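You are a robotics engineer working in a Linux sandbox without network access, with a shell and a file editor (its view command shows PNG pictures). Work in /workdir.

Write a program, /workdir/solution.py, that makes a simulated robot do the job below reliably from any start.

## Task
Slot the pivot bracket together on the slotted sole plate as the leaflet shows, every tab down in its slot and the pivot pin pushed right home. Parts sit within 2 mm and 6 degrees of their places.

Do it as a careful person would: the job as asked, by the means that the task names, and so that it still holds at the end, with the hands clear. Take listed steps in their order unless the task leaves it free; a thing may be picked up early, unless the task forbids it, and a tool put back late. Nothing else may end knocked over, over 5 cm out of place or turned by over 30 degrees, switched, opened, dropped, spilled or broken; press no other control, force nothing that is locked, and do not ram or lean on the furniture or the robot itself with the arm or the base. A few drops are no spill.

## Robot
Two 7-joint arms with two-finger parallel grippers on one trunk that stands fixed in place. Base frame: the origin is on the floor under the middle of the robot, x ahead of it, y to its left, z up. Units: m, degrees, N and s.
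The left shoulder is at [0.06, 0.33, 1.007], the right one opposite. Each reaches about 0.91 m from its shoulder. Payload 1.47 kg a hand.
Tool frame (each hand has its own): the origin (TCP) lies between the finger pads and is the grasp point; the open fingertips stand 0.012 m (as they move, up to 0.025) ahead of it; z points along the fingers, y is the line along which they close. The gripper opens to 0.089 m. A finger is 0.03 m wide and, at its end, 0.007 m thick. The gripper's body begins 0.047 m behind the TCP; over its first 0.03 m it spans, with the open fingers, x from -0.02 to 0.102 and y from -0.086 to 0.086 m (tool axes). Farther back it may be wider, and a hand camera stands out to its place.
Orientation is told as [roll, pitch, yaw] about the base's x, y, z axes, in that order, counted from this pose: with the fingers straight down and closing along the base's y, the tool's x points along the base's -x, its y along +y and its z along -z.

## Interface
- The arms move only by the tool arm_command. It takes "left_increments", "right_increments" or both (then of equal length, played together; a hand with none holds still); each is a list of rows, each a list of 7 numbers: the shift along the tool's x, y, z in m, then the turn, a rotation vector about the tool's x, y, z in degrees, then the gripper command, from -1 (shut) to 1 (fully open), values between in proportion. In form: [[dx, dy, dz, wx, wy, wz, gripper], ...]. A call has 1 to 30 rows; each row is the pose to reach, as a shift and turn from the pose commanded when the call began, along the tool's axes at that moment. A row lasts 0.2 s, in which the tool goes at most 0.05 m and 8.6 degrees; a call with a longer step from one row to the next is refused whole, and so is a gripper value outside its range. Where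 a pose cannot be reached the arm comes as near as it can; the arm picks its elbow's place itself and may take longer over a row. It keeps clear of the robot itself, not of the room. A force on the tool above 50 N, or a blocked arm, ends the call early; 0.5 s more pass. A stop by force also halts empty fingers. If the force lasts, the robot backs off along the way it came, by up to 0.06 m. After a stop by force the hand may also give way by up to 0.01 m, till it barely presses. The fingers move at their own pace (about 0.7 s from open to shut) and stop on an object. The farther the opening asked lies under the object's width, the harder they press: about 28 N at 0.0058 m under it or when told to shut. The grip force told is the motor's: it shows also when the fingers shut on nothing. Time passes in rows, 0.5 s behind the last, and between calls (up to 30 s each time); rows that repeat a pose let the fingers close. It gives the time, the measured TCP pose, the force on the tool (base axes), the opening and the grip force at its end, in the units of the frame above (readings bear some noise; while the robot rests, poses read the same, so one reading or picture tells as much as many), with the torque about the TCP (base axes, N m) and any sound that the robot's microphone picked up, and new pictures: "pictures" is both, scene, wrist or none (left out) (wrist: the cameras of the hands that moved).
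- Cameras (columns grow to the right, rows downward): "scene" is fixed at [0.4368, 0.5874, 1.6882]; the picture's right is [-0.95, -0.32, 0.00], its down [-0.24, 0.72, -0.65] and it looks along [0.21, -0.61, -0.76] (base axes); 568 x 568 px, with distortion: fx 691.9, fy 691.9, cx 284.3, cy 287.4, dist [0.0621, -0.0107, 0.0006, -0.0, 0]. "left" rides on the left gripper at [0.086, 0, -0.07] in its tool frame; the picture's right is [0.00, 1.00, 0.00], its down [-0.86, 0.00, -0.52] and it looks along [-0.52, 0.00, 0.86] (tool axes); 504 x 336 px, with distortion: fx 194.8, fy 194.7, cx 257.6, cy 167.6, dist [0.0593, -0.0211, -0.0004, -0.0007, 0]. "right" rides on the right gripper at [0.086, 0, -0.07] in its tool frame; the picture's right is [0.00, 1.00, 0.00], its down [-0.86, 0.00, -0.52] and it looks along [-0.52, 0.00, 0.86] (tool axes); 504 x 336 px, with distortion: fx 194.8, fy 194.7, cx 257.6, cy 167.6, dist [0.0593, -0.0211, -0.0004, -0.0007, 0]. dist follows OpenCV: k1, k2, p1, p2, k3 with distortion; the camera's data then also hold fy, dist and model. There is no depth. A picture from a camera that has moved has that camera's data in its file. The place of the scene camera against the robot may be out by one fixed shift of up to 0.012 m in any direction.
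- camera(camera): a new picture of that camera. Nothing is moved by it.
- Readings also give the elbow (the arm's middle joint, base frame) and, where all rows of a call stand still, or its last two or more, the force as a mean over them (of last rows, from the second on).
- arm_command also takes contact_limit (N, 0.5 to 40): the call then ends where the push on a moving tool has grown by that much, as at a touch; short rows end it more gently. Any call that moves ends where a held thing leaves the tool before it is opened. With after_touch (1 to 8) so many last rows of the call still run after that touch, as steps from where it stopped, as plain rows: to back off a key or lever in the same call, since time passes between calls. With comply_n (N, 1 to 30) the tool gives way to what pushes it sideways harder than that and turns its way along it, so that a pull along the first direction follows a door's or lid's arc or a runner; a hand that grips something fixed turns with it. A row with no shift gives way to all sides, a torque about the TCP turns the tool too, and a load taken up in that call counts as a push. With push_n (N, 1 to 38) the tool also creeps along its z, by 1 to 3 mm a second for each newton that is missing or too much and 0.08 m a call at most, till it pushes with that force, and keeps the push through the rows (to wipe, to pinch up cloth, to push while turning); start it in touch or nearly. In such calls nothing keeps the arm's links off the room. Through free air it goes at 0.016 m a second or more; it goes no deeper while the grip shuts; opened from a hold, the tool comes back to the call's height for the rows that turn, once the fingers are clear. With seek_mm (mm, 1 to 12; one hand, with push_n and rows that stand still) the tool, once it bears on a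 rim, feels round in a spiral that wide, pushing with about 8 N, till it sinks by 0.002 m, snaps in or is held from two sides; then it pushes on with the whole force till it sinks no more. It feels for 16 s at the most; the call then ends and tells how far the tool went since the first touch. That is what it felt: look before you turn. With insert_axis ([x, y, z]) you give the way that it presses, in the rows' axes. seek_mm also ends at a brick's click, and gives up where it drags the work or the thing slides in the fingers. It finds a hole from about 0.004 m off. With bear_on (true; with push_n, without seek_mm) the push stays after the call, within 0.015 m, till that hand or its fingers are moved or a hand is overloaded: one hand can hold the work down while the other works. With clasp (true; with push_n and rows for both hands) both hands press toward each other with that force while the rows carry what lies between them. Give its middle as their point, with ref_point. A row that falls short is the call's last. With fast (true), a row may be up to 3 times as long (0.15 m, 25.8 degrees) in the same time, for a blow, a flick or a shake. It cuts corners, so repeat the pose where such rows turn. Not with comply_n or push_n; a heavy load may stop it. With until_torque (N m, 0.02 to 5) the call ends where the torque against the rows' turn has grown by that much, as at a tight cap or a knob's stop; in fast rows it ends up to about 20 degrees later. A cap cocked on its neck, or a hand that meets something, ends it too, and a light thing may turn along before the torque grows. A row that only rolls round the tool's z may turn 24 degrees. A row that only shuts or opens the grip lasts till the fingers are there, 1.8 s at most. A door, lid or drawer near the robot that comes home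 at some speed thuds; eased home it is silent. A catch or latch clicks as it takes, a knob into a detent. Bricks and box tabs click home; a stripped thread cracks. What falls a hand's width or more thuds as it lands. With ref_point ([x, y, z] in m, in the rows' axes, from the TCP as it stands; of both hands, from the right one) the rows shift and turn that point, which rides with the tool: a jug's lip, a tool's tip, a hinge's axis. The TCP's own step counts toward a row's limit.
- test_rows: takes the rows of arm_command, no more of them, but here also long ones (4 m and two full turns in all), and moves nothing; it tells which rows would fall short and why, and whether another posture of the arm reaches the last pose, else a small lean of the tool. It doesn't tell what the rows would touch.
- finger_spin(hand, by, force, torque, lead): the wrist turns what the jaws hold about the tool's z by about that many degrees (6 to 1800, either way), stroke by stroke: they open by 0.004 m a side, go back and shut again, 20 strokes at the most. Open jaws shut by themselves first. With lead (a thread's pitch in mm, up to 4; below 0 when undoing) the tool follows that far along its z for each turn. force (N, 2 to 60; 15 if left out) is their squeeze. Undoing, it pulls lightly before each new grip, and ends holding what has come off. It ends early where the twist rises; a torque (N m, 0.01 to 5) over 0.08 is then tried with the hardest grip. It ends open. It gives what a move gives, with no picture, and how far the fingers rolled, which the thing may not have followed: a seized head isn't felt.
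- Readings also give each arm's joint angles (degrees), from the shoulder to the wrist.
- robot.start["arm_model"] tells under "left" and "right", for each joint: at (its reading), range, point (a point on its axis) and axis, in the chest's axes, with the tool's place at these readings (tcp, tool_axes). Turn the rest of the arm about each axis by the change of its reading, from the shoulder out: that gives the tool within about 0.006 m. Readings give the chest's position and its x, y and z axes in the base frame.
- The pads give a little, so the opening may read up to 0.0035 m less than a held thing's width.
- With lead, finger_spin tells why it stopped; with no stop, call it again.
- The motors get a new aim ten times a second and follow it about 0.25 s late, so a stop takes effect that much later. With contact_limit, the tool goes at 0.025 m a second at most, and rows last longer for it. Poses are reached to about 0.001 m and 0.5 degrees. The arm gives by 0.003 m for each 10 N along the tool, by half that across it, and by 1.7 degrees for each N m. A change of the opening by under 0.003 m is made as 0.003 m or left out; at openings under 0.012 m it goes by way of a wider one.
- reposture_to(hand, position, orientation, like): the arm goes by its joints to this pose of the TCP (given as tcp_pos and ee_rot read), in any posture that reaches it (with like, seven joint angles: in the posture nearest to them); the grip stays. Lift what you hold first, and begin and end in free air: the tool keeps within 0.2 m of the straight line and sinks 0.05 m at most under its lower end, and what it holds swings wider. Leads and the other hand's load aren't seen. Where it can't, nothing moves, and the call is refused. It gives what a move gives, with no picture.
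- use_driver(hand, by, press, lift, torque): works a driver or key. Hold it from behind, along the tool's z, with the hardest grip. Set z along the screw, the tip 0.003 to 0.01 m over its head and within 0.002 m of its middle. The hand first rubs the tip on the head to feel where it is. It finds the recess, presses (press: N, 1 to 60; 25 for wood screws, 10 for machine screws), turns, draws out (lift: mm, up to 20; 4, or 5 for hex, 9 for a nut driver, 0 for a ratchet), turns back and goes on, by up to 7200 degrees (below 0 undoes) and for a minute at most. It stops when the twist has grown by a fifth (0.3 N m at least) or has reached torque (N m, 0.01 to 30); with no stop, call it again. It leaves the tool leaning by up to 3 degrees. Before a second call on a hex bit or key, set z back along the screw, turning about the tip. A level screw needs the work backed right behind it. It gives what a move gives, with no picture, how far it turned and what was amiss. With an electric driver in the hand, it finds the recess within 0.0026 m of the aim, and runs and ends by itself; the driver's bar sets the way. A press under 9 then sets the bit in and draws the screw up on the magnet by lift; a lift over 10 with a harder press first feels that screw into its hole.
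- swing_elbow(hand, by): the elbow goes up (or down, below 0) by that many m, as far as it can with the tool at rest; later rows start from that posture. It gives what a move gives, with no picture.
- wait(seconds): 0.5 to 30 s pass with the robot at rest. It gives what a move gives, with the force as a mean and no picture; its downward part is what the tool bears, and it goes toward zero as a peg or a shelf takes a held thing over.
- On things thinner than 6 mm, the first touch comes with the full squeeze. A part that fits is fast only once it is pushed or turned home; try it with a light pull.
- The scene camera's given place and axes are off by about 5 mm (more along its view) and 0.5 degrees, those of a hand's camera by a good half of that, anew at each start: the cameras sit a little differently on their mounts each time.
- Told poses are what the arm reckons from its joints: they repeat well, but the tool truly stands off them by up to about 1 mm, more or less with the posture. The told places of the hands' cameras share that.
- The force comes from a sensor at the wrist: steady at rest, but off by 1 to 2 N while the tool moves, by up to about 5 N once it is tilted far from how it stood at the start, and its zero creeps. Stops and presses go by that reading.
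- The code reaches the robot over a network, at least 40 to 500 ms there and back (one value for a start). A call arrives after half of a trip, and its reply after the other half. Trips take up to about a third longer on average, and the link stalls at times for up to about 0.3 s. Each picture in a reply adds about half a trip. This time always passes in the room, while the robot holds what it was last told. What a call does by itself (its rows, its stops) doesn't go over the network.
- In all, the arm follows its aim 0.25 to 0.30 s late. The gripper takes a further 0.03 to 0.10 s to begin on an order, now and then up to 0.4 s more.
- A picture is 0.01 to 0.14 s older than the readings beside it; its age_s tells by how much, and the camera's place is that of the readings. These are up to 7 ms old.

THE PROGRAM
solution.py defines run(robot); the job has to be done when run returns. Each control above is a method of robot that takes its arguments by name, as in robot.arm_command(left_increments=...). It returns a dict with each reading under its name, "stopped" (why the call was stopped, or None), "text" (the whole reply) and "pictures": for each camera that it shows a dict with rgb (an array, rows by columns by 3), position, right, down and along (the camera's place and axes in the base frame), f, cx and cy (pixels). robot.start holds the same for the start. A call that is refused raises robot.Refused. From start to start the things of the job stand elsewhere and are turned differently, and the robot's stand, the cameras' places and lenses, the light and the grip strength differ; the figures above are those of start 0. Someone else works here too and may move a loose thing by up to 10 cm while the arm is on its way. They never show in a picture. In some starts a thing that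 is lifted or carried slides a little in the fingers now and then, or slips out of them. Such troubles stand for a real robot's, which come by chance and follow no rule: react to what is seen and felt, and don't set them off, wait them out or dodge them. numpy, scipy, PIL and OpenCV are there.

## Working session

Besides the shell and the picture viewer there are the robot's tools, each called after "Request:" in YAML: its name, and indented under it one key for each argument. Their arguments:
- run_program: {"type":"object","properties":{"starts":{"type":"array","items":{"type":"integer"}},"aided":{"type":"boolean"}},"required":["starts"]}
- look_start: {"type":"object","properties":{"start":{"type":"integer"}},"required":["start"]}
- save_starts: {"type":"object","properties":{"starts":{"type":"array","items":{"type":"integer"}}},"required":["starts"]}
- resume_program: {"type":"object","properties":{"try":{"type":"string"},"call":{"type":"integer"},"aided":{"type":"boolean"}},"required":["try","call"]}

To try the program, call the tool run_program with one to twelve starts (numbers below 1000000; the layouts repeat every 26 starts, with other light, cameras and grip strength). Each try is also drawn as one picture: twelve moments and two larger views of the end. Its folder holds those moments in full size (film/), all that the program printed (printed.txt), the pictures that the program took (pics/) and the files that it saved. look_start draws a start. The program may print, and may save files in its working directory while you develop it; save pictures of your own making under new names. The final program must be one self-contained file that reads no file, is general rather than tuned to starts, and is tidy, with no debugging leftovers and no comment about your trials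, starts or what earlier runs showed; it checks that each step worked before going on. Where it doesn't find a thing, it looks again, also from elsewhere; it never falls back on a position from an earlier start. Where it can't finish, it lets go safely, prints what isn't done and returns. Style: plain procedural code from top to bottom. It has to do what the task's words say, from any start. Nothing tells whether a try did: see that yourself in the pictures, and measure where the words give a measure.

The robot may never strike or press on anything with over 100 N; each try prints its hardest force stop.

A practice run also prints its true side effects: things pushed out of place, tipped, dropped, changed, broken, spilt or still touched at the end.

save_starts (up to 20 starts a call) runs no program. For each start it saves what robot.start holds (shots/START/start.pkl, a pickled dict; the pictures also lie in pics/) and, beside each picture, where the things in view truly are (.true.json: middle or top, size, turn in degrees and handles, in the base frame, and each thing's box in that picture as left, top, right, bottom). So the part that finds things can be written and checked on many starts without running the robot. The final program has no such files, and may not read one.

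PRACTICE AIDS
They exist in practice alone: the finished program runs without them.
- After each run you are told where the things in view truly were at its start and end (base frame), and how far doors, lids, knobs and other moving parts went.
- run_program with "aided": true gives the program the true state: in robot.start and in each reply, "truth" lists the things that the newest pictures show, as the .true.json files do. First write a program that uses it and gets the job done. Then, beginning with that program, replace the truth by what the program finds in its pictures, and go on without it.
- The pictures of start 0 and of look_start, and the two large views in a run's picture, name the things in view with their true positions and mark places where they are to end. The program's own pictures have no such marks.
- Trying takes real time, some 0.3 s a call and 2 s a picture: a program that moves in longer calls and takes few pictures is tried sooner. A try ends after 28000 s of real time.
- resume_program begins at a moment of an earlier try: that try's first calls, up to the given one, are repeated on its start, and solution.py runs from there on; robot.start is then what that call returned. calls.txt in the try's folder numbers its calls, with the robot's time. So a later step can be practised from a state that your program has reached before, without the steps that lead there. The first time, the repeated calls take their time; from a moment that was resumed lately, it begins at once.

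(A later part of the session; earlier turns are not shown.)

View /workdir/runs/068_start367/film.png

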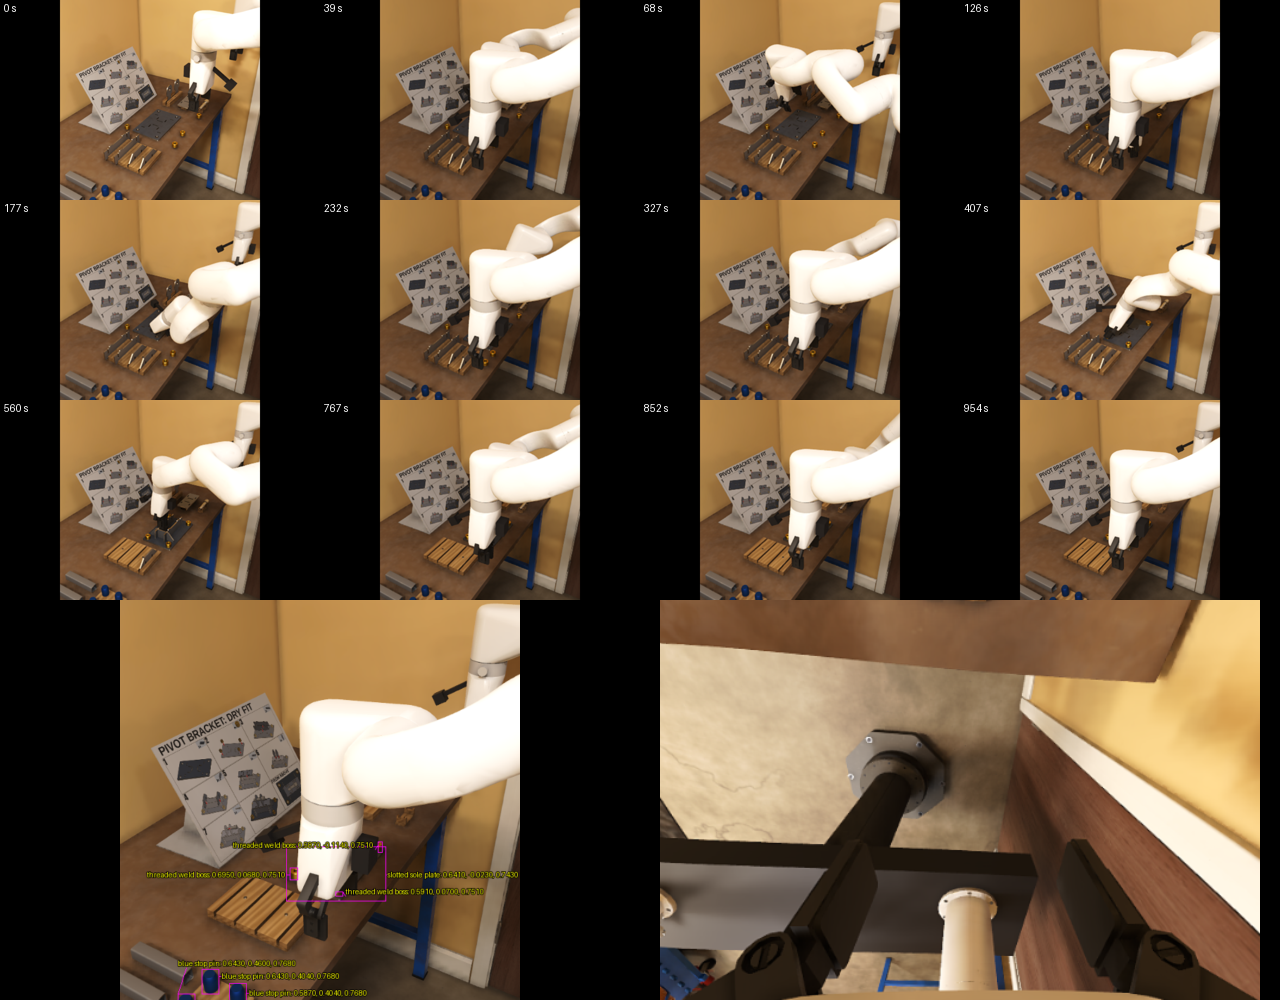

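```bash
cd /workdir && cat src/f_plan.py src/h_stray.py
```

```text
# ---------------------------------------------------------------- choosing a hold

PLAY = 0.012    # by which the fingers stand wider than the part that they come to or leave
# How far each part is lifted out of its rack, and how far short of its seat it is brought before it is felt in.
LIFTS = {"boss": 0.016, "long rib": 0.026, "cross rib": 0.026, "deck": 0.018, "cheek": 0.038, "pin": 0.026}
STANDOFFS = {"boss": 0.018, "long rib": 0.02, "cross rib": 0.055, "deck": 0.02, "cheek": 0.065, "pin": 0.074}


def make_hold(tips, width, cost, tilt=0, along=0, roll=0):
    """A hold from the pose of the fingertips in the part's frame.

    The tool leans by the tilt in the plane of its pads, and by the roll across it, so that they meet the part askew.
    """
    sin, cos = abs(np.sin(roll * DEG)), np.cos(roll * DEG)
    if width > 24:
        tips, width = tips @ turn(X, roll) @ at_mm(0, 0, width / 2 * sin), width * cos + 5 * sin
    else:
        tips = tips @ at_mm(0, 0, -8) @ turn(X, roll) @ at_mm(0, 0, 8)
    return dict(tool=tips @ turn(Y, tilt) @ shift(along * MM, 0, -finger_tip(width * MM)), cost=cost + abs(roll) / 10,
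                width=width * MM, least=(width - 2 - 10 * sin) * MM, opening=width * MM + PLAY + 0.015 * sin * (width == 5))


def with_snug(holds):
    """Each of these holds, and the same with the fingers opened less wide, for where other things are close."""
    return [variant for hold in holds
            for variant in (hold, dict(hold, opening=hold["width"] + 0.007, cost=hold["cost"] + 0.8))]


def usual_holds(name):
    most = {"boss": 50, "long rib": 30, "cross rib": 10, "deck": 15, "cheek": 35, "pin": 15}[name]
    for tilt in range(0, most + 1, 5):
        sin, tan = np.sin(tilt * DEG), np.tan(tilt * DEG)
        x, z, along, width = {"boss": (0, 2.5 + (15 - tilt / 5) * sin, tilt / 5, 24),
                              "long rib": (12 * tan, 14 + 15 * sin, 0, 5),
                              "cross rib": (10 * tan, 19 + 15 * sin, 0, 5),
                              "deck": (0, -12 - 5 * sin, 0, 60),
                              "cheek": (14 * tan, 14 + 15 * sin, 0, 5),
                              "pin": (18.5, -14, 0, 24)}[name]
        yield make_hold(at_mm(x, 0, z, 180 * (name == "pin")) @ DOWN, width, (tilt / 25) ** 2, tilt, along)


def edge_holds(name, depths=(7, 3.5, 1.7, 0.7), roll=0):
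    """Holds by the edges of a plate that lies on its face; the fingertips go so many mm past its middle plane."""
    places = {"long rib": [(0, 20, 0, 40), (39, 20, 0, 50), (-39, 20, 0, 50)],
              "cross rib": [(0, 20, 0, 40), (18, 20, 0, 40), (-18, 20, 0, 40)], "cheek": [(0, 12, 90, 52), (0, -18, 90, 30)],
              "deck": [(0, 0, 0, 60), (30, 0, 0, 60), (-30, 0, 0, 60)]}.get(name, [])
    face_on = at_mm(0, 0, 3) if name == "deck" else turn(X, 90)
    for (x, y, yaw, width), flip, depth, tilt in itertools.product(places, (0, 180), depths, (0, 15, -15, 30, -30, 42, -42)):
        cost = (tilt / 20) ** 2 + 1 + abs(x) / (20 if name == "deck" else 7) + (y < 0) / 2 - depth / 7 + (depth < 1)
        yield make_hold(face_on @ at_mm(x, y, -depth, yaw + flip) @ DOWN, width, cost, tilt, 15 * np.sign(tilt), roll)


def spare_holds(name, roll=0):
    """Holds for a part that lies astray: off its middle, less deep, from another side or by its edges."""
    for tilt in (0, 15, -15, 30, -30):
        rise, cost = 15 * abs(np.sin(tilt * DEG)), (tilt / 20) ** 2
        if name in ("long rib", "cross rib"):
            for x, over in itertools.product((0, 42, -42), (0, 180)) if abs(tilt) < 30 else ():
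                tips = at_mm(x, 0, 20) @ turn(X, over) @ at_mm(0, 0, rise - 6) @ DOWN
                yield make_hold(tips, 5, cost + 0.5 + abs(x) / 40 + over / 180, tilt, roll=roll)
        if name == "cheek":
            for z, side in itertools.product((16, -28), (75, -75)):
                yield make_hold(at_mm(0, 0, z) @ turn(Y, side + tilt) @ DOWN, 5, 1.5, roll=roll)
        if name == "pin":
            grips = ((18.5, 9, 24), (-20, 7, 16), (-38, 6, 16), (-56, 5, 16), (-66, 5, 16))
            for yaw, (x, depth, width) in itertools.product((180, 0), grips):
                yield make_hold(at_mm(x, 0, rise - depth, yaw) @ DOWN, width, cost + 1.5 - yaw / 180 + max(0, -x) / 40, tilt, roll=roll)
    yield from edge_holds(name, roll=roll)


def cramped_holds(tilt):
    """Holds in fine steps for a boss with this tilt that is far off or close to other things.

    One that has fallen can also be taken cornerwise; the pads then turn it, and end closer together.
    """
    middle, on_end = shift(MIDDLES["boss"]) @ turn(Y, -tilt), tilt in (0, 180)
    grips = [(0, yaw, 24) for yaw in ((0, 5, 10) if on_end else (0, 180))] + [(-2.5, 90, 20), (-2.5, 270, 20)] * (tilt == 90)
    grips += [(0, yaw, 28) for yaw in range(0, 360, 30) if yaw % 90 and not on_end]
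    leans = (-20, -10, *np.arange(0, 20, 2.5 if on_end else 10), *range(20, 61, 10))
    for lean, along, depth, (x, yaw, width) in itertools.product(leans, (0, 9, -9), (4.5, 0.5) if on_end else (8, 3), grips):
        rise = (15 - along * np.sign(lean)) * abs(np.sin(lean * DEG))
        if along * lean >= 0 and (on_end or rise < depth + 2):
            cost = (lean / 40) ** 2 + abs(along) / 12 + (8 - depth) / 10
            hold = make_hold(middle @ at_mm(x, 0, rise - depth, yaw) @ DOWN, width, cost, lean, along)
            yield dict(hold, least=0.014, cost=cost + 3) if width == 28 else hold


def holds(part):
    return [*usual_holds(part["name"]), *(spare_holds(part["name"]) if part["astray"] else ())]


def picking_holds(part):
    return with_snug(holds(part)) if part["astray"] else holds(part)


def before_seat(name, goal, distance):
    """The part's pose so far short of its goal: the pin goes in along its axis, all else from above."""
    return goal @ shift(distance * (X if name == "pin" else Z))


def room_cost(tool, opening, things):
    """How tight it is for the hand to come to this pose; infinite where it would touch something."""
    points = carry(tool, hand_points(opening))
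    room = fence_room(points)
    for back in (0, 0.015, 0.03, 0.05):
        room = min(room, clearance(points + back * way_up(tool), things, 0.008))
        if room < 0.0012:
            return np.inf
    return 2 * max(0, 1 - room / 0.006) ** 2


def cheapest(hand, poses, hold, way_out, things, since=None):
    """Of these poses of a part, the one in which the hand holds it most easily: (cost, pose).

    since: the tool pose from which the hand comes, without its wrist flipping over.
    """
    tools = [pose @ hold["tool"] for pose in poses]
    costs = [arm_cost(hand, [tool, way_out(pose) @ hold["tool"]]) if tilt_of(tool) > 118 else np.inf
             for pose, tool in zip(poses, tools)]
    best = (np.inf, 0)
    for k in np.argsort(costs):
        if costs[k] < best[0] and (since is None or tilt_of(since) > 160
                                   or all(wrist_and_elbow(hand, tool)[0] > 6 for tool in swing(hand, since, tools[k], 0))):
            cost = costs[k] + room_cost(tools[k], hold["opening"], things)
            if cost < best[0] and clearance(carry(tools[k], hand_points(hold["width"])), things, 0.002) > 0.0005:
                best = (cost, k)
    return best[0], poses[best[1]]


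def best_pick(hand, part, hold, poses=None, since=None):
    """(cost, pose of the part) for taking it with this hold; a hold that has failed more than once costs more."""
    cost, pose = cheapest(hand, poses or twins(part["name"], part["pose"]), hold,
                          lambda pose: raised(pose, LIFTS[part["name"]]), others_than(part), since)
    failures = sum(tried == hand and np.less(apart(tool, hold["tool"]), (0.01, 12)).all() for tried, tool in part["tries"])
    return cost + 2 * max(0, failures - 1), pose


def best_goal(hand, part, hold, goals, since=None):
    name = part["name"]
    if name == "pin" and hold["width"] < 0.02 and is_on_plate(goals[0][:3, 3]):    # it goes in only when held by its head
        return np.inf, goals[0]
    return cheapest(hand, [twin for goal in goals for twin in twins(name, goal)], hold,
                    lambda pose: before_seat(name, pose, STANDOFFS[name]), others_than(part), since)


def ways_to(part, goals, choices=None):
    """For each goal, the easiest way to bring the part there with one hand, or None."""
    best = [None] * len(goals)
    for hold, hand in itertools.product(sorted(choices or picking_holds(part), key=lambda hold: hold["cost"]), HANDS):
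        bounds = np.array([way["cost"] if way else np.inf for way in best])
        if (hold["cost"] < bounds).any():
            cost, pose = best_pick(hand, part, hold)
            cost += hold["cost"]
            for n in np.flatnonzero(cost < bounds):
                last, goal = best_goal(hand, part, hold, [goals[n]], pose @ hold["tool"])
                if cost + last < bounds[n]:
                    best[n] = dict(cost=cost + last, part=part, hand=hand, hold=hold, pose=pose, goal=goal)
    return [way and dict(way, cost=way["cost"] + 3 * apart(way["pose"], way["goal"])[0]) for way in best]


def easiest(ways):
    return min(filter(None, ways), key=lambda way: way["cost"], default=None)


def shared_ways(parts, goals):
    """Ways (or None) that share the goals out, so that no part is left with too hard a one."""
    ways = [ways_to(part, goals) for part in parts]
    costs = np.reshape([[way["cost"] ** 2 if way else 1e4 for way in row] for row in ways], (len(parts), len(goals)))
    return [ways[row][col] for row, col in zip(*linear_sum_assignment(costs))]


def hands_apart(give, take):
    """Whether one hand can come to its hold on a part, and the other then leave its own, without touching."""
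    giver, taker = (carry(hold["tool"], hand_points(hold["opening"])) for hold in (give, take))
    ways = [-take["tool"][:3, 2], give["tool"][:3, 2]]
    tree = cKDTree(giver)
    return all(tree.query(taker[::2] + back * way, distance_upper_bound=0.008)[0].min() > 0.008
               for way in ways for back in (0, 0.015, 0.03, 0.05))


def meeting_poses(giver, part, give, take):
    """(cost, pose of the part) for the places at which the hands can meet over the bench, leaning toward each other."""
    a, b = give["tool"][:3, 2], take["tool"][:3, 2]
    across, down = unit(a - b) * (1 if giver == "right" else -1), unit(a + b)
    attitude = frame(np.array([Y, -Z, -X]).T @ np.array([across, down, np.cross(across, down)]))
    for aside, yaw, out, height in itertools.product((0, 0.1), (0, 25, -25), (0, 20), (0.08, 0.11, 0.14, 0.17)):
        pose = (shift(0.62, sole_pose()[1, 3] + aside, state["bench"] + height) @ turn(Z, yaw) @ turn(Y, -out)
                @ attitude @ shift(-MIDDLES[part["name"]]))
        yield 5 * height + sum(arm_cost(hand, [pose @ hold["tool"], pose @ hold["tool"] @ shift(0, 0, -0.08)])
                               for hand, hold in ((giver, give), (other_hand(giver), take))), pose


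def is_open(name, goal):
    """Whether no loose part lies where one of this kind is to go."""
    strays = [(SHAPES[part["name"]], part["pose"]) for part in state["things"]
              if part["astray"] and part["known"] and part["seat"] is None and part["name"] != name]
    return all(distances(carry(before_seat(name, goal, back), outline(name)), strays, 0.004).min() > 0.003
               for back in np.arange(0, STANDOFFS[name] + 0.02, 0.01))


def relay_way(part, goals, picks=None):
    """The easiest way to lift a part with one hand and to hand it to the other, which seats it; or None."""
    name, things, best = part["name"], others_than(part), None
    picks = picks or {hand: [(hold, *best_pick(hand, part, hold)) for hold in picking_holds(part)] for hand in HANDS}
    puts = {hand: [(hold, *best_goal(other_hand(hand), part, hold, goals)) for hold in holds(part)] for hand in picks}
    pairs = [(give["cost"] + first + take["cost"] + last, hand, give, pose, take, goal) for hand in picks
             for give, first, pose in picks[hand] for take, last, goal in puts[hand] if first + last < np.inf]
    for cost, hand, give, pose, take, goal in sorted(pairs, key=lambda pair: pair[0]):
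        for twin in twins(name, np.eye(4)) if not best or cost + 0.4 < best["cost"] else ():
            turned = dict(take, tool=twin @ take["tool"])
            if not -0.75 < give["tool"][:3, 2] @ turned["tool"][:3, 2] < 0.6 or not hands_apart(give, turned):
                continue
            for more, meeting in sorted(meeting_poses(hand, part, give, turned), key=lambda entry: entry[0]):
                if cost + more < (best["cost"] if best else np.inf) and all(
                        clearance(carry(meeting @ hold["tool"], hand_points(hold["opening"])), things) > 0.025
                        for hold in (give, turned)):
                    best = dict(cost=cost + more, part=part, hand=hand, hold=give, pose=pose, meeting=meeting,
                                second=turned, goal=goal @ twin)
    return best


def free_spots(part, allowed=lambda spot: True, count=4):
    """The nearest spots on the bench with room to set the part down and to take it again."""
    others, room = others_than(part), 0.035
    spots = [np.array([x, y, state["bench"]]) for x in np.arange(0.55, 0.76 if part["name"] == "boss" else 0.8, 0.02)
             for y in sole_pose()[1, 3] + np.arange(-0.26, 0.27, 0.02)]
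    spots.sort(key=lambda spot: np.linalg.norm(spot - part["pose"][:3, 3]) + 0.5 * spot[0])
    return list(itertools.islice((spot for spot in spots if allowed(spot) and spot[1] > state["side_fence"] + 0.16
                                  and distances(spot + np.outer([0.005, 0.02], Z), others, room).min() >= room), count))


def free_places(part, attitude):
    """Poses in which a part can be left on the bench when it is tilted like the attitude, the roomiest first."""
    name, others = part["name"], others_than(part)
    places = [resting(name, spot, turn(Z, yaw) @ attitude) for spot in free_spots(part, count=150) for yaw in range(0, 360, 30)]
    points = [carry(place, outline(name)[::4]) for place in places]
    rooms = np.array([min(distances(placed, others, 0.035).min(), placed[:, 0].min() - 0.49, fence_room(placed) + 0.01)
                      for placed in points])
    return [places[k] for k in np.argsort(-rooms, kind="stable") if rooms[k] > 0.009]


def fetching_way(boss, allowed=lambda spot: True):
    """The easiest way to bring an upright boss to a free spot on the bench, or None."""
    goals = [resting_boss(spot, 0, 0) for spot in free_spots(boss, allowed)]
    return easiest(ways_to(boss, goals)) or easiest(ways_to(boss, goals, with_snug(cramped_holds(0))))


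def tipping_way(boss, new_tilt, spots, yaws=range(0, 360, 15)):
    """The easiest way to take a fallen boss and to set it on one of the spots with a new tilt, or None."""
    tilt, best = tilt_of(boss["pose"]), None
    poses = twins("boss", boss["pose"]) if tilt > 179 else [boss["pose"]]
    goals = [resting_boss(spot, yaw, new_tilt) for spot in spots for yaw in yaws]
    heights = np.array([carry(resting_boss(np.zeros(3), 0, either), MIDDLES["boss"])[2] for either in (tilt, new_tilt)])
    for lean, flip, hand in itertools.product(sorted(range(-55, 56, 5), key=abs), (0, 180), HANDS):
        leans = np.array([lean, lean - tilt + new_tilt])
        depth = min(0.007, *((heights - 0.0018 - 0.015 * np.abs(np.sin(leans * DEG))) / np.cos(leans * DEG)))
        cost = np.square(leans / 40).sum()
        if not goals or np.abs(leans).max() > 55 or depth < -0.003 or best and cost > best["cost"]:
            continue
        hold = make_hold(shift(MIDDLES["boss"]) @ turn(Y, lean - tilt) @ turn(Z, flip) @ DOWN @ shift(0, 0, depth), 24, cost)
        first, pose = best_pick(hand, boss, hold, poses)
        if first < np.inf:
            last, goal = best_pick(hand, boss, hold, goals, pose @ hold["tool"])
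            if cost + first + last < (best["cost"] if best else np.inf):
                best = dict(cost=cost + first + last, part=boss, hand=hand, hold=hold, pose=pose, goal=goal)
    return best


def standing_way(boss):
    """The next step in standing a fallen boss up, or None.

    One that is upside down is first tipped until it topples; one that cannot be tipped where it is, is first moved.
    """
    pose, tilt, spots = boss["pose"], round(tilt_of(boss["pose"])), free_spots(boss, count=30)
    new_tilts = [112] if tilt > 135 else [0] + [90] * (tilt != 90)
    for new_tilt in new_tilts:
        way = tipping_way(boss, new_tilt, spots[:4]) or tipping_way(boss, new_tilt, spots[4::4])
        if way:
            return way
    choices = [hold for hold in with_snug(cramped_holds(tilt)) if any(best_pick(hand, boss, hold)[0] < np.inf for hand in HANDS)]
    second_best = None
    for spot, yaw in itertools.product(spots if choices else (), (180, 150, 210, 120, 240)):
        goal = boss["pose"] = resting_boss(spot, yaw, tilt)
        onward = tipping_way(boss, new_tilts[0], spots[:4])
        boss["pose"] = pose
        way = onward and onward["cost"] < (4 if second_best else 7) and ways_to(boss, [goal], choices)[0]
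        if way and onward["cost"] < 4:
            return way
        second_best = second_best or way or None
    return second_best


# ---------------------------------------------------------------- moving a part that has fallen badly

SLIDING = [(a, b, 0) for a in (-1, 0, 1) for b in (-1, 0, 1) if a or b]
TURNING = SLIDING + [(0, 0, 1), (0, 0, -1)]
# How the fingertips press on a part: their gap, how far along it and how high over its middle (mm), and the hand's yaws on it.
CLOSE_PRESSES = [(gap, off, 3, range(0, 360, 15)) for gap, off in ((24, 0), (0, 0), (0, 28), (0, -28))]
WIDE_PRESSES = [(72, 0, 3, (80, 90, 100, 260, 270, 280))]
PIN_PRESSES = [(7, off, rise, (0, 180)) for off, rise in ((-5, 7), (25, 11.5), (-25, 7))]
FLOORS = np.array([52, 28, 22, 20, 6, 0]) * MM    # heights of the seated deck, the racks, the sole plate and the bench


def upper_face(name, pose):
    """The direction, in a part's own frame, in which its upper face looks."""
    across = Z if name in ("deck", "pin") else Y
    return across * np.copysign(1, pose[2, :3] @ across)


def lying_flat(name, pose, things):
    """The pose of a part that has sunk flat onto what is under its middle."""
    middle, face = carry(pose, MIDDLES[name]), pose[:3, :3] @ upper_face(name, pose)
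    floors = state["bench"] + FLOORS
    probes = np.array([(*point, floor - MM) for floor in floors for point in arc(*middle[:2], 0.009)[::3]])
    bears = (distances(probes, things, MM).reshape(len(floors), -1) < MM / 2).mean(1) > 0.6
    floor = max(floors[bears & (floors < middle[2])], default=state["bench"])
    attitude = twist(np.r_[0, 0, 0, unit(np.cross(face, Z)) * np.arccos(min(1, face[2]))]) @ pose
    return resting(name, np.r_[middle[:2], floor], attitude)


def is_handy(part, pose, hands=HANDS, most=3.5):
    """Whether one of these hands can take a part that lies flat like this, with room to spare and a hold of at most this cost."""
    name = part["name"]
    return any(best_pick(hand, part, dict(hold, opening=hold["opening"] + 0.008), twins(name, pose))[0] < 3
               for hold in (spare_holds(name) if name == "pin" else edge_holds(name, [1.2])) if hold["cost"] < most for hand in hands)


def drag_route(part, steps):
    """The shortest way, as poses, over which a part slides to where it is handy; or None."""
    name, start, things = part["name"], part["pose"], others_than(part)
    rim = outline(name)[(outline(name) - MIDDLES[name]) @ upper_face(name, start) > 0.002]
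    rooms = np.clip(distances(carry(start, rim), things, 0.004) - 0.0005, 0.0001, 0.003)
    nearest, farthest = min(0.48, carry(start, rim)[:, 0].min() - MM), max(0.78, middle_of(part)[0] + MM)

    def fits(pose, rooms):
        points = carry(pose, rim)
        return (points[:, 0].min() > nearest and points[:, 0].mean() < farthest and fence_room(points) > -0.06
                and np.all(distances(points, things, 0.004) > rooms))

    queue, seen = [(0, (0, 0, 0), [start])], {(0, 0, 0)}
    while queue and len(seen) < 5000:
        length, cell, route = heapq.heappop(queue)
        flat = lying_flat(name, route[-1], things)
        if length and fits(flat, 0.003):
            route = route[:-1] + [flat]
            if is_handy(part, flat, most=3 + length / 2):
                return route
        middle = carry(route[-1], MIDDLES[name])
        for step in steps:
            there = tuple(np.add(cell, step))
            if there not in seen:
                seen.add(there)
                pose = shift(middle + 0.012 * np.r_[step[:2], 0]) @ turn(Z, 12 * step[2]) @ shift(-middle) @ route[-1]
                if fits(pose, rooms):
                    heapq.heappush(queue, (length + np.linalg.norm(step) + abs(step[2]), there, route + [pose]))
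    return None


def way_along(part, route, presses):
    """A way to drag a part as far along this route as an arm can, or None."""
    name, things = part["name"], others_than(part)
    route, lengthwise, ways = route[:13], Z if name == "cheek" else X, []
    for *lengths, yaws in presses:
        gap, off, rise = np.array(lengths) * MM
        points = hand_points(gap)
        places = [flat_pose(*carry(pose, MIDDLES[name] + off * lengthwise) + rise * Z,
                            np.arctan2(*(pose[1::-1, :3] @ lengthwise)) / DEG) for pose in route]
        for hand, yaw, lean in itertools.product(HANDS, yaws, (15, 28, 40, 52)):
            corner = turn(Z, yaw) @ DOWN @ turn(Y, lean) @ shift(0.015, 0, -finger_tip(gap))
            tools = list(itertools.takewhile(
                lambda tool: arm_cost(hand, [tool, raised(tool, 0.03)]) < np.inf and fence_room(carry(tool, points)) > 0
                and clearance(carry(raised(tool, 0.002), points), things, 0.004) > 0.002, (place @ corner for place in places)))
            if len(tools) > 1 and room_cost(raised(tools[0], 0.002), gap, things) < np.inf:
                cost = max(arm_cost(hand, [tool]) for tool in tools) + (lean / 40) ** 2 + 3 * (len(route) - len(tools))
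                ways.append(dict(cost=cost, part=part, hand=hand, gap=gap, tools=tools, goal=route[len(tools) - 1]))
        if ways and easiest(ways)["cost"] < 4:
            break
    return easiest(ways)


def drag_way(part):
    """The easiest way to drag a part toward where it is handy, or None; a manner that was used before costs more.

    The fingertips press on the face of a plate, and turn it well only when they stand far apart along it.
    The pin they straddle, so that it cannot roll.
    """
    name, ways = part["name"], []
    if part["pose"][2, :3] @ upper_face(name, part["pose"]) < 0.5:
        return None
    sliding, turning = drag_route(part, SLIDING), drag_route(part, TURNING)
    close, wide = (PIN_PRESSES, []) if name == "pin" else (CLOSE_PRESSES, WIDE_PRESSES)
    for manner, (route, presses, extra) in enumerate(((sliding, close, 0), (turning, wide, 0), (turning, close, 6))):
        way = route and way_along(part, route, presses)
        if way:
            ways.append(dict(way, manner=manner, cost=way["cost"] + extra + 2 * part["drags"].count(manner)))
    return easiest(ways)


def drag(way):
    """Presses the fingertips on a part and slides it; where it has ended is then to be looked up."""
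    part, hand, tools = way["part"], way["hand"], way["tools"]
    print("   == drag", part["name"], hand, len(tools), way["gap"], np.round(middle_of(part), 3), "lean", round(180 - tilt_of(tools[0])), "cost %.1f" % way["cost"], "to", np.round(carry(way["goal"], MIDDLES[part["name"]]), 3), six(part["pose"], way["goal"]))  # DBG
    part["drags"].append(way["manner"])
    park(*HANDS)
    state["opening"][hand] = way["gap"]
    travel(hand, within_reach(hand, backed_off(tools[0], 0.04)))
    lose(part)
    if not follow(hand, [raised(tools[0], -0.008)], contact_limit=4):
        raise RuntimeError("the fingertips missed the " + part["name"])
    first, poses = tool_pose(hand), [between(a, b, share) for a, b in zip(tools, tools[1:]) for share in (0.5, 1)]
    send({hand: [raised(pose, first[2, 3] - pose[2, 3]) for pose in [first] * 3 + poses + poses[-1:] * 2]},
         push_n=12, insert_axis=(-Z @ first[:3, :3]).tolist())
    part["pose"], state["work_in_doubt"] = way["goal"], True
    follow(hand, [raised(tool_pose(hand), 0.015)])
    move(hand, [within_reach(hand, raised(tool_pose(hand), 0.03))], step=0.015)


def next_hands(part):
    """The hands from which a plate that lies flat can get to its seat: the deck directly, the others by a hand-over."""
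    name = part["name"]
    goals = [sole_pose() @ seat for seat in free_seats(name)]
    usual = [hold for hold in edge_holds(name, [1.2]) if hold["cost"] < 3.5]
    if name == "deck":
        return [hand for hand in HANDS if any(best_goal(hand, part, hold, goals)[0] < np.inf for hold in usual)]
    return [hand for hand in HANDS if relay_way(part, goals, {hand: [(hold, 0, part["pose"]) for hold in usual]})]


def laying_way(part):
    """A way to bring a stray part to where it lies better, or None; no part is moved like this more than six times."""
    part["moves"] += 1
    if part["moves"] > 6:
        return None
    name, things, places = part["name"], others_than(part), free_places(part, part["pose"])
    hands = next_hands(part) if name != "pin" else ()
    handy = list(itertools.islice((place for place in places if is_handy(part, lying_flat(name, place, things), hands)), 60)) if hands else []
    askew = with_snug(hold for roll in (12, -12, 24, -24) for hold in spare_holds(name, roll))
    return (easiest(ways_to(part, handy)) or easiest(ways_to(part, places[:18])) or drag_way(part)
            or easiest(ways_to(part, handy[:18] + places[:18], askew)))
```

```bash
cd /workdir && cat src/c_see.py src/z_debug.py build.sh mkres2.py
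```

```text
# ---------------------------------------------------------------- cameras and edge fitting

def project(view, points):
    """Pixels of base-frame points, and whether they lie well inside the picture."""
    local = carry(inverse(view["pose"]), points)
    depth = np.maximum(local[..., 2], 1e-3)
    x, y = np.clip(local[..., 0] / depth, -2, 2), np.clip(local[..., 1] / depth, -2, 2)
    k1, k2, p1, p2, k3 = view["dist"]
    r2 = np.minimum(x * x + y * y, 3)
    gain = 1 + r2 * (k1 + r2 * (k2 + r2 * k3))
    u = view["f"][0] * (x * gain + 2 * p1 * x * y + p2 * (r2 + 2 * x * x)) + view["c"][0]
    v = view["f"][1] * (y * gain + p1 * (r2 + 2 * y * y) + 2 * p2 * x * y) + view["c"][1]
    rows, cols = view["rgb"].shape[:2]
    inside = (depth > 0.02) & (u > 3) & (u < cols - 4) & (v > 3) & (v < rows - 4)
    return np.stack([u, v], -1), inside


def make_view(picture):
    """A picture with its camera's data; the pose's axes are right, down and along."""
    u, _, vt = np.linalg.svd(np.array([picture["right"], picture["down"], picture["along"]], float).T)
    rgb = np.asarray(picture["rgb"], np.float32)
    return dict(pose=frame(u @ vt, picture["position"]), rgb=rgb, tone=16 * np.sqrt(rgb + 12),
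                f=(picture["f"], picture.get("fy", picture["f"])), c=(picture["cx"], picture["cy"]),
                dist=picture.get("dist", np.zeros(5)), free=np.ones(rgb.shape[:2], bool), hand=None)


def sample(image, pixels):
    grid = pixels.astype(np.float32).reshape(len(pixels), -1, 2)
    values = cv2.remap(image, grid[..., 0], grid[..., 1], cv2.INTER_CUBIC, borderMode=cv2.BORDER_REPLICATE)
    return values.reshape(pixels.shape[:-1] + image.shape[2:])


def hidden(eye, points, things):
    """Which points one of the things, each a (shape, pose), hides from the eye."""
    blocked = np.zeros(len(points), bool)
    for shape, pose in things:
        for body in shape:
            local = inverse(pose @ body["place"])
            start = carry(local, eye) / MM
            way = carry(local, points) / MM - start
            way[np.abs(way) < 1e-9] = 1e-9
            a, b = (body["low"] + 0.2 - start) / way, (body["high"] - 0.2 - start) / way
            enter = np.maximum(np.minimum(a, b).max(1), 0)
            leave = np.minimum(np.maximum(a, b).min(1), 1)
            hit = np.flatnonzero((leave > enter) & ~blocked)
            along = enter[hit, None] + (leave - enter)[hit, None] * np.linspace(0, 1, 20)
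            cells = np.round((start[:2] + along[..., None] * way[hit, None, :2] - body["corner"]) / CELL).astype(int)
            blocked[hit] = body["section"][cells[..., 1], cells[..., 0]].any(1)
    return blocked


def visible_edges(view, shape, pose, others=()):
    """Points on the edges that this view should show, and their directions (part's frame)."""
    eye = view["pose"][:3, 3]
    points, tangents = [b["points"] for b in shape], [b["tangents"] for b in shape]
    for body in shape:
        if body["round"]:
            local = carry(inverse(pose @ body["place"]), eye) / MM
            spread = np.arccos(min(1, body["round"] / np.hypot(*local[:2])))
            levels = np.arange(body["low"][2] + 1.5, body["high"][2] - 1, 2)
            for angle in np.arctan2(local[1], local[0]) + np.array([spread, -spread]):
                rim = body["round"] * np.array([np.cos(angle), np.sin(angle)])
                points.append(carry(body["place"], np.array([[*rim, level] for level in levels]) * MM))
                tangents.append(np.tile(body["place"][:3, 2], (len(levels), 1)))
    points, tangents = np.vstack(points), np.vstack(tangents)
    world = carry(pose, points)
    pixels, keep = project(view, world)
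    at = np.round(pixels[keep]).astype(int)
    keep[keep] = view["free"][at[:, 1], at[:, 0]]
    keep[keep] = ~hidden(eye, world[keep], [(shape, pose), *others])
    return points[keep], tangents[keep]


def edge_normals(view, world, ways):
    pixels = project(view, world)[0]
    along = unit(project(view, world + ways * 1e-4)[0] - pixels)
    return pixels, along, along[:, ::-1] * [1, -1]


def find_edges(view, pose, points, tangents, reach):
    """Looks up to `reach` pixels across each edge: the pixel found, the edge's normal, a weight."""
    pixels, along, across = edge_normals(view, carry(pose, points), tangents @ pose[:3, :3].T)
    steps = np.arange(-np.ceil(reach) - 1, np.ceil(reach) + 1.1, 0.5)
    grid = (pixels[:, None, None] + steps[:, None, None] * across[:, None, None]
            + np.array([-1, 0, 1])[:, None] * along[:, None, None])
    profile = sample(view["tone"], grid).mean(2)
    slope = np.linalg.norm(profile[:, 2:] - profile[:, :-2], axis=2)
    left, mid, right = slope[:, :-2], slope[:, 1:-1], slope[:, 2:]
    merit = ((mid >= left) & (mid > right)) * mid ** 0.7 * np.exp(-(steps[2:-2] / reach) ** 2)
    best, row = merit.argmax(1), np.arange(len(points))
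    left, mid, right = left[row, best], mid[row, best], right[row, best]
    offset = steps[2:-2][best] + np.clip(0.25 * (right - left) / np.maximum(2 * mid - left - right, 1e-6), -0.25, 0.25)
    weight = (merit[row, best] > 0) * np.clip((mid - 3) / 9, 0, 1)
    return pixels + offset[:, None] * across, across, weight


def fit(shape, pose, views, slack, reaches=(6, 4, 2.5, 1.5, 1.2), others=(), prior=None):
    """Moves a shape onto its edges in the views.

    slack: how far it may stray from the prior along (mm) and about (degrees) its own axes.
    Gives the pose, the share of its visible edges that were found there (match), their
    number (count) and the information matrix.
    """
    prior = pose if prior is None else prior
    stiffness = 1 / (np.maximum(slack, 1e-4) * [MM, MM, MM, DEG, DEG, DEG]) ** 2
    for reach in reaches:
        seen = []
        for view in views:
            points, tangents = visible_edges(view, shape, pose, others)
            if len(points):
                seen.append((view, points, *find_edges(view, pose, points, tangents, reach)))
        if not seen:
            return dict(pose=pose, match=0, count=0, information=np.diag(stiffness))
        for _ in range(4):
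            normal, pull = np.diag(stiffness), -stiffness * untwist(inverse(prior) @ pose)
            agree = []
            for view, points, found, across, weight in seen:
                world = carry(pose, points)
                pixels = project(view, world)[0]
                miss = ((found - pixels) * across).sum(1)
                gain = np.stack([((project(view, world + 1e-5 * axis)[0] - pixels) * across).sum(1) / 1e-5
                                 for axis in pose[:3, :3].T], 1)
                rows = np.hstack([gain, np.cross(points, gain)])
                trust = weight / (1 + (miss / (0.35 * reach)) ** 2) ** 2 / (0.4 * reach) ** 2
                normal += rows.T @ (rows * trust[:, None])
                pull += rows.T @ (miss * trust)
                agree.append(weight * np.exp(-miss ** 2))
            pose = pose @ twist(np.linalg.solve(normal, pull))
    agree = np.concatenate(agree)
    return dict(pose=pose, match=agree.mean(), count=len(agree), information=normal)


def edge_field(views, xs, ys, height):
    """Edge directions on a level plane as doubled-angle vectors, averaged over the views."""
    grid = np.stack([*np.meshgrid(xs, ys), np.full((len(ys), len(xs)), height)], -1)
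    total, seen = np.zeros((len(ys), len(xs), 2), np.float32), np.zeros((len(ys), len(xs)), np.float32)
    for view in views:
        pixels, inside = project(view, grid)
        pixels = pixels.astype(np.float32)
        inside &= cv2.remap(view["free"].astype(np.uint8), pixels, None, cv2.INTER_NEAREST) > 0
        flat = cv2.remap(view["tone"], cv2.resize(pixels, None, fx=2, fy=2), None, cv2.INTER_LINEAR)
        flat = cv2.GaussianBlur(flat, (0, 0), 0.7)
        gx, gy = cv2.Sobel(flat, cv2.CV_32F, 1, 0) / 8, cv2.Sobel(flat, cv2.CV_32F, 0, 1) / 8
        field = np.dstack([(gx * gx - gy * gy).sum(2), 2 * (gx * gy).sum(2)])
        field /= (gx * gx + gy * gy).sum(2)[..., None] + 25
        total += cv2.resize(field, inside.shape[::-1], interpolation=cv2.INTER_AREA) * inside[..., None]
        seen += inside
    return total / np.maximum(seen, 1)[..., None]


def search(shape, views, height, region, degrees, count):
    """The likeliest level poses of a shape, turned by up to so many degrees, by its edges as seen from above."""
    cell = 0.002
    points, tangents = np.vstack([b["points"] for b in shape]), np.vstack([b["tangents"] for b in shape])
    keep = (np.abs(tangents[:, 2]) < 0.01) & ~hidden(np.array([0, 0, 50.0]), points, [(shape, np.eye(4))])
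    points, tangents = points[keep], tangents[keep]
    half = int(np.hypot(points[:, 0], points[:, 1]).max() / cell) + 2
    xs, ys = (np.arange(low - half * cell, high + half * cell, cell) for low, high in region)
    levels = np.round(points[:, 2] / MM)
    fields = {level: edge_field(views, xs, ys, height + level * MM)
              for level in set(levels) if (levels == level).mean() > 0.1}
    best = np.full((len(ys) - 2 * half, len(xs) - 2 * half), -np.inf)
    best_yaw = np.zeros_like(best)
    for yaw in range(0, degrees, 2):
        cells = np.round(carry(turn(Z, yaw), points)[:, :2] / cell).astype(int) + half
        doubled = 2 * (np.arctan2(tangents[:, 1], tangents[:, 0]) + (yaw + 90) * DEG)
        score = 0
        for level, field in fields.items():
            stencil, on = np.zeros((2 * half + 1, 2 * half + 1, 2), np.float32), levels == level
            stencil[cells[on, 1], cells[on, 0]] = np.c_[np.cos(doubled[on]), np.sin(doubled[on])]
            score = score + cv2.matchTemplate(field, stencil, cv2.TM_CCORR) / np.square(stencil).sum()
        best_yaw[score > best] = yaw
        best = np.maximum(best, score)
    poses = []
    for _ in range(count):
        row, col = np.unravel_index(best.argmax(), best.shape)
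        poses.append(flat_pose(xs[col + half], ys[row + half], height, best_yaw[row, col]))
        best[max(0, row - 4):row + 5, max(0, col - 4):col + 5] = -np.inf
    return poses


def brass(view):
    """Pixels that are far yellower than the bench."""
    rgb = cv2.GaussianBlur(view["rgb"], (0, 0), 0.7)
    ratio = (rgb[..., 2] + 8) / (rgb[..., 1] + 8)
    bright = rgb[..., 0] > 60
    return (ratio < 0.5 * np.median(ratio[bright & view["free"]])) & bright & (rgb[..., 1] > 0.45 * rgb[..., 0]) & view["free"]


def sight_lines(view, pixels):
    (fx, fy), (cx, cy) = view["f"], view["c"]
    lens = np.array([[fx, 0, cx], [0, fy, cy], [0, 0, 1]])
    flat = cv2.undistortPoints(np.reshape(pixels, (-1, 1, 2)).astype(float), lens, np.array(view["dist"], float))
    return unit(np.c_[flat[:, 0], np.ones(len(flat))] @ view["pose"][:3, :3].T)


def on_level(view, pixels, height):
    """Where the sight lines of these pixels meet a level plane."""
    ways, eye = sight_lines(view, pixels), view["pose"][:3, 3]
    return eye + ways * ((height - eye[2]) / np.minimum(ways[:, 2], -1e-3))[:, None]


def edge_planes(view):
    """The picture's edge pixels as sight lines and normals of the planes through eye and edge.

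    Also, for each pixel of the picture, which of them is nearest and how well it lies on that one.
    """
    smooth = cv2.GaussianBlur(view["tone"], (0, 0), 0.8)
    gx, gy = cv2.Sobel(smooth, cv2.CV_32F, 1, 0), cv2.Sobel(smooth, cv2.CV_32F, 0, 1)
    edges = (cv2.Canny(gx.astype(np.int16), gy.astype(np.int16), 14, 30, L2gradient=True) > 0) & view["free"]
    doubled = cv2.GaussianBlur(np.dstack([(gx * gx - gy * gy).sum(2), 2 * (gx * gy).sum(2)]), (0, 0), 0.8)[edges]
    angles, pixels = np.arctan2(doubled[:, 1], doubled[:, 0]) / 2, np.argwhere(edges)[:, ::-1]
    rays = sight_lines(view, pixels)
    planes = unit(np.cross(rays, sight_lines(view, pixels + np.c_[-np.sin(angles), np.cos(angles)])))
    gap, nearest = distance_transform_edt(~edges, return_indices=True)
    return dict(rays=rays, planes=planes, nearest=(np.cumsum(edges).reshape(edges.shape) - 1)[tuple(nearest)],
                closeness=np.exp(-(gap / 1.5) ** 2))


def edge_cloud(views, low, high):
    """Points in a box that lie on an edge in several views, and the directions of these edges."""
    edges, points, tangents = [edge_planes(view) for view in views], [], []
    for view, own in zip(views, edges):
        eye = view["pose"][:3, 3]
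        samples = eye + own["rays"][::2, None] * np.arange(0.07, 0.42, 0.0012)[:, None]
        ray, step = np.nonzero(((samples > low) & (samples < high)).all(2))
        samples, weights, planes = samples[ray, step], [], []
        for other, theirs in zip(views, edges):
            if other is not view:
                pixels, inside = project(other, samples)
                cols, rows = np.round(pixels * inside[:, None]).astype(int).T
                weights.append(theirs["closeness"][rows, cols] * inside)
                planes.append(theirs["nearest"][rows, cols])
        keep = np.sum(weights, 0) > 2
        planes = np.array([theirs["planes"][nearest[keep]] for theirs, nearest in zip((e for e in edges if e is not own), planes)])
        ways = unit(np.cross(own["planes"][::2][ray[keep]], planes))
        support = (np.array(weights)[:, keep] * np.exp(-(np.einsum("kni,jni->kjn", ways, planes) / 0.13) ** 2)).sum(1)
        order = np.argsort(-support.max(0))
        best = order[np.unique(ray[keep][order], return_index=True)[1]]
        best = best[support.max(0)[best] > 2.2]
        points.append(samples[keep][best])
        tangents.append(ways[support.argmax(0)[best], best])
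    return np.vstack(points), np.vstack(tangents)


def axes_along(ways, rolls):
    """Rotations that take x to these directions, rolled about them by these angles."""
    side = unit(np.cross(ways, [0.31, 0.53, 0.79]))
    side = side * np.cos(rolls)[:, None] + np.cross(ways, side) * np.sin(rolls)[:, None]
    return np.stack([ways, side, np.cross(ways, side)], 2)


def cloud_poses(shape, points, tangents, floor, count=14):
    """Poses that lay a shape's edges along those of the cloud, by random guesses that are then refined."""
    chance, cell, corner = np.random.default_rng(0), 0.002, points.min(0) - 0.012
    index = np.full(((points.max(0) + 0.012 - corner) / cell).astype(int) + 1, -1)
    index[tuple(((points - corner) / cell).astype(int).T)] = np.arange(len(points))
    gap, nearest = distance_transform_edt(index < 0, cell, return_indices=True)
    way_there = tangents[index[tuple(nearest)]]
    body, ways = np.vstack([b["points"] for b in shape]), np.vstack([b["tangents"] for b in shape])

    def merit(axes, origins, some, tolerance):
        placed = body[some] @ axes.transpose(0, 2, 1) + origins[:, None]
        cells = tuple(np.clip(((placed - corner) / cell).astype(int), 0, np.array(gap.shape) - 1).transpose(2, 0, 1))
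        along = ((ways[some] @ axes.transpose(0, 2, 1)) * way_there[cells]).sum(2)
        return (np.exp(-(gap[cells] / tolerance) ** 2) * along ** 4).mean(1) * (placed[..., 2].min(1) > floor - tolerance)

    guesses = []
    for _ in range(12):
        there, here = chance.integers(len(points), size=20000), chance.integers(len(body), size=20000)
        axes = (axes_along(tangents[there] * chance.choice([-1, 1], (20000, 1)), chance.uniform(0, 2 * np.pi, 20000))
                @ axes_along(ways[here], np.zeros(20000)).transpose(0, 2, 1))
        origins = points[there] - np.einsum("nij,nj->ni", axes, body[here])
        best = np.argsort(-merit(axes, origins, chance.choice(len(body), 40, False), 0.006))[:25]
        guesses += [frame(axes[k], origins[k]) for k in best]
    poses, some = np.array(guesses), chance.choice(len(body), min(len(body), 120), False)
    for size in (1, 1, 0.7, 0.7, 0.5, 0.5, 0.3, 0.3):
        steps = np.array([np.eye(4)] + [twist(step) for step in chance.normal(0, size, (40, 6)) * ([0.003] * 3 + [0.06] * 3)])
        tried = (poses[:, None] @ steps).reshape(-1, 4, 4)
        merits = merit(tried[:, :3, :3], tried[:, :3, 3], some, 0.002 + 0.003 * size).reshape(len(poses), -1)
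        poses = tried.reshape(len(poses), -1, 4, 4)[np.arange(len(poses)), merits.argmax(1)]
    distinct = []
    for pose in poses[np.argsort(-merits.max(1))]:
        if len(distinct) < count and all(cKDTree(carry(other, body)).query(carry(pose, body))[0].max() > 0.005 for other in distinct):
            distinct.append(pose)
    return distinct


def finger_tip(width):
    """How far the fingertips stand ahead of the TCP at this opening."""
    return np.interp(width, [0, 0.012, 0.03, 0.05, 0.07, 0.089], [0.0246, 0.0253, 0.0251, 0.0229, 0.0187, 0.0123])


def gripper_lumps(width):
    """The hand as convex lumps, each given by its corners in the tool frame."""
    gap, tip = width / 2 / MM, finger_tip(width) / MM
    elbow_y, elbow_z = np.interp(gap, [0, 6, 18, 45], [54, 60, 70, 88]), np.interp(gap, [0, 18, 45], [-39, -50, -72])
    lumps = []
    for side in (1, -1):
        for half, outline in ((15, [(gap, tip), (gap + 7, tip), (gap + 7, tip - 42), (gap, tip - 42)]),
                              (9, [(gap, tip - 8), (gap + 14, tip - 8), (gap + 14, tip - 42), (gap, tip - 42)]),
                              (15, [(gap + 1, tip - 40), (gap + 16, tip - 42), (elbow_y, elbow_z + 4),
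                                    (elbow_y - 4, elbow_z - 14), (50, -85), (min(gap + 1, 18), -50)])):
            lumps.append([(x, side * y, z) for x in (half, -half) for y, z in outline])
    for sections in (((20, -47), (21, -77)), ((21, -77), (28, -100), (36, -160))):
        lumps.append([(a * x, b * 50, z) for a, b in FOUR for x, z in sections])
    lumps.append(list(itertools.product((-59, -30), (-25, 25), (-126, -85))))
    lumps.append([(x, y, z) for y in (-14, 14) for x, z in ((78, -77), (101, -66), (114, -89), (91, -103))])
    lumps.append([(x, y, z) for y in (-5, 5) for x, z in ((34, -133), (34, -122), (85, -91), (90, -100))])
    lumps.append([(44 * np.cos(a), 44 * np.sin(a), z) for a in np.arange(8) * np.pi / 4 for z in (-160, -290)])
    return [np.array(lump, float) * MM for lump in lumps]


def mask_lumps(view, tool, lumps):
    """Marks the pixels that these lumps of a hand cover."""
    covered = np.zeros(view["free"].shape, np.uint8)
    for lump in lumps:
        hull = cv2.convexHull(np.round(project(view, carry(tool, lump))[0]).astype(np.int32))
        cv2.fillConvexPoly(covered, hull, 1)
    view["free"] &= cv2.dilate(covered, np.ones((7, 7), np.uint8)) == 0

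# ---- development only
import pickle as _pk, time as _tm
_LOG = []
_send0, _look0 = send, look
_print0 = print
_F = []
def _dbg(*a):
    if not _F: _F.append(open("log.txt", "w"))
    _print0(*a, file=_F[0], flush=True)
def print(*a):
    if str(a[0]).startswith(("Looking again", "Stopped")): a = ("TROUBLE", state["reading"]["t"]) + a[1:]
    _dbg(*a)
    if not str(a[0]).startswith(("  ",)): _print0(*a)
def six(a, b):
    return np.round(untwist(inverse(a) @ b) / [MM, MM, MM, DEG, DEG, DEG], 2)
np.set_printoptions(suppress=True, linewidth=200)
def send(paths, **o):
    aim = 1 if __import__("sys")._getframe(2).f_code.co_name == "nudge" else None
    try: r = _send0(paths, **o)
    except RuntimeError:
        _dbg("      LOST", state["reading"]["t"], state["reading"]["stopped"], state["reading"].get("heard"), [(p["name"], np.round(held_pose(h)[:3, 3], 3)) for h, (p, q) in state["held"].items()]); raise
    R = state["reading"]
    for h, p in paths.items() if aim is None or r else ():
        e = (tool_pose(h)[:3, 3] - p[-1][:3, 3]) * 1e3
        _dbg("      %6.1f %s n%d %s e%s a%.1f F%s T%s w%.1f q7 %d el%.2f s%.3f q6 %d %s %s %s" % (R["t"], h[0], len(p), np.round(p[-1][:3, 3], 3), np.round(e, 1), apart(tool_pose(h), p[-1])[1], R[h + "_force"], R[h + "_torque"], R[h + "_gripper_width"] * 1e3,
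              R[h + "_joint angles"][6], R[h + "_elbow"][1], stretch(h, p[-1]), R[h + "_joint angles"][5], "pred %d %.2f" % (lambda b, e: (b, e[1]))(*wrist_and_elbow(h, within_reach(h, p[-1]))), {k: v for k, v in o.items() if k in ("contact_limit", "push_n", "seek_mm", "comply_n")} or "", (r or "")[:150]))
    for k in R:
        if not k.startswith(("left_", "right_", "chest")) and k not in ("t", "text", "stopped", "pictures", "truth") and "joints allow" not in k + str(R[k]) and "so far" not in k: _dbg("         >>", k, str(R[k])[:300])
    return r
def look(hand):
    v = _look0(hand)
    d = {k: v[k] for k in ("pose", "tool", "hand", "f", "c", "dist")}
    d.update(rgb=v["rgb"].astype(np.uint8), t=state["reading"]["t"], gap=finger_gap(hand), bench=state["bench"], things=[dict(t, **{"in hand": any(t is p for p, _ in state["held"].values())}) for t in state["things"]],
             opening=dict(state["opening"]), held={h: (p["name"], q) for h, (p, q) in state["held"].items()}, truth=_TRUTH[0],
             extra={k: (dict(state[k]) if k == "grip" else state[k]) for k in ("grip", "far_fence", "side_fence", "plate_near", "bosses_were_in")})
    _dbg("      look #%d %s" % (len(_LOG), hand)); _LOG.append(0)
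    with open("views.pkl", "ab") as f: _pk.dump(d, f)
    return v
_TRUTH = [None]
_begin0 = begin
def begin(robot):
    _begin0(robot)
    cam = robot.camera
    def camera(**k):
        r = cam(**k); _TRUTH[0] = r.get("truth"); return r
    try: robot.camera = camera
    except Exception as e: _dbg("no wrap", e)
_send1 = send
def send(paths, **o):
    before = {h: (state["reading"][h + "_joint angles"], tool_pose(h)) for h in paths}
    r = _send1(paths, **o)
    if __import__("sys")._getframe(1).f_code.co_name != "nudge":
        with open("moves.pkl", "ab") as f:
            for h, p in paths.items(): _pk.dump(dict(hand=h, q0=before[h][0], t0=before[h][1], poses=p, q1=state["reading"][h + "_joint angles"], t1=tool_pose(h), elbow=state["reading"][h + "_elbow"], stopped=r, t=state["reading"]["t"]), f)
    return r
cd /workdir
if [ "$1" = final ]; then cat src/[a-y]_*.py | grep -v '# DBG$' > solution.py; else cat src/[a-z]_*.py > solution.py; fi
[ -n "$2" ] && cat "$2" >> solution.py
python3 -m pyflakes solution.py 2>/dev/null; python3 -c "import solution"
"""usage: mkres2.py DUMP snippet.py -> solution.py that restores a dumped state and runs the snippet's run2()"""
import sys,pickle,base64,os
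S=pickle.load(open(f'/workdir/v/{sys.argv[1]}.pkl','rb')); n=int(sys.argv[1].split('start')[1])
model=pickle.load(open(f'/workdir/shots/{n%26}/start.pkl','rb'))['arm_model']
os.system('sh /workdir/build.sh')
open('/workdir/solution.py','a').write('''
import base64
_S,_M=_pk.loads(base64.b64decode(%r))
def run(robot):
    robot.start.setdefault("arm_model", _M); robot.start.setdefault("chest position", [0,0,1.007])
    if "left_tcp_pos" not in robot.start or "right_tcp_pos" not in robot.start: robot.start.update(robot.wait(seconds=0.5))
    begin(robot); state.update(_S)
    run2()
'''%base64.b64encode(pickle.dumps((S,model)))+open(sys.argv[2]).read())
```

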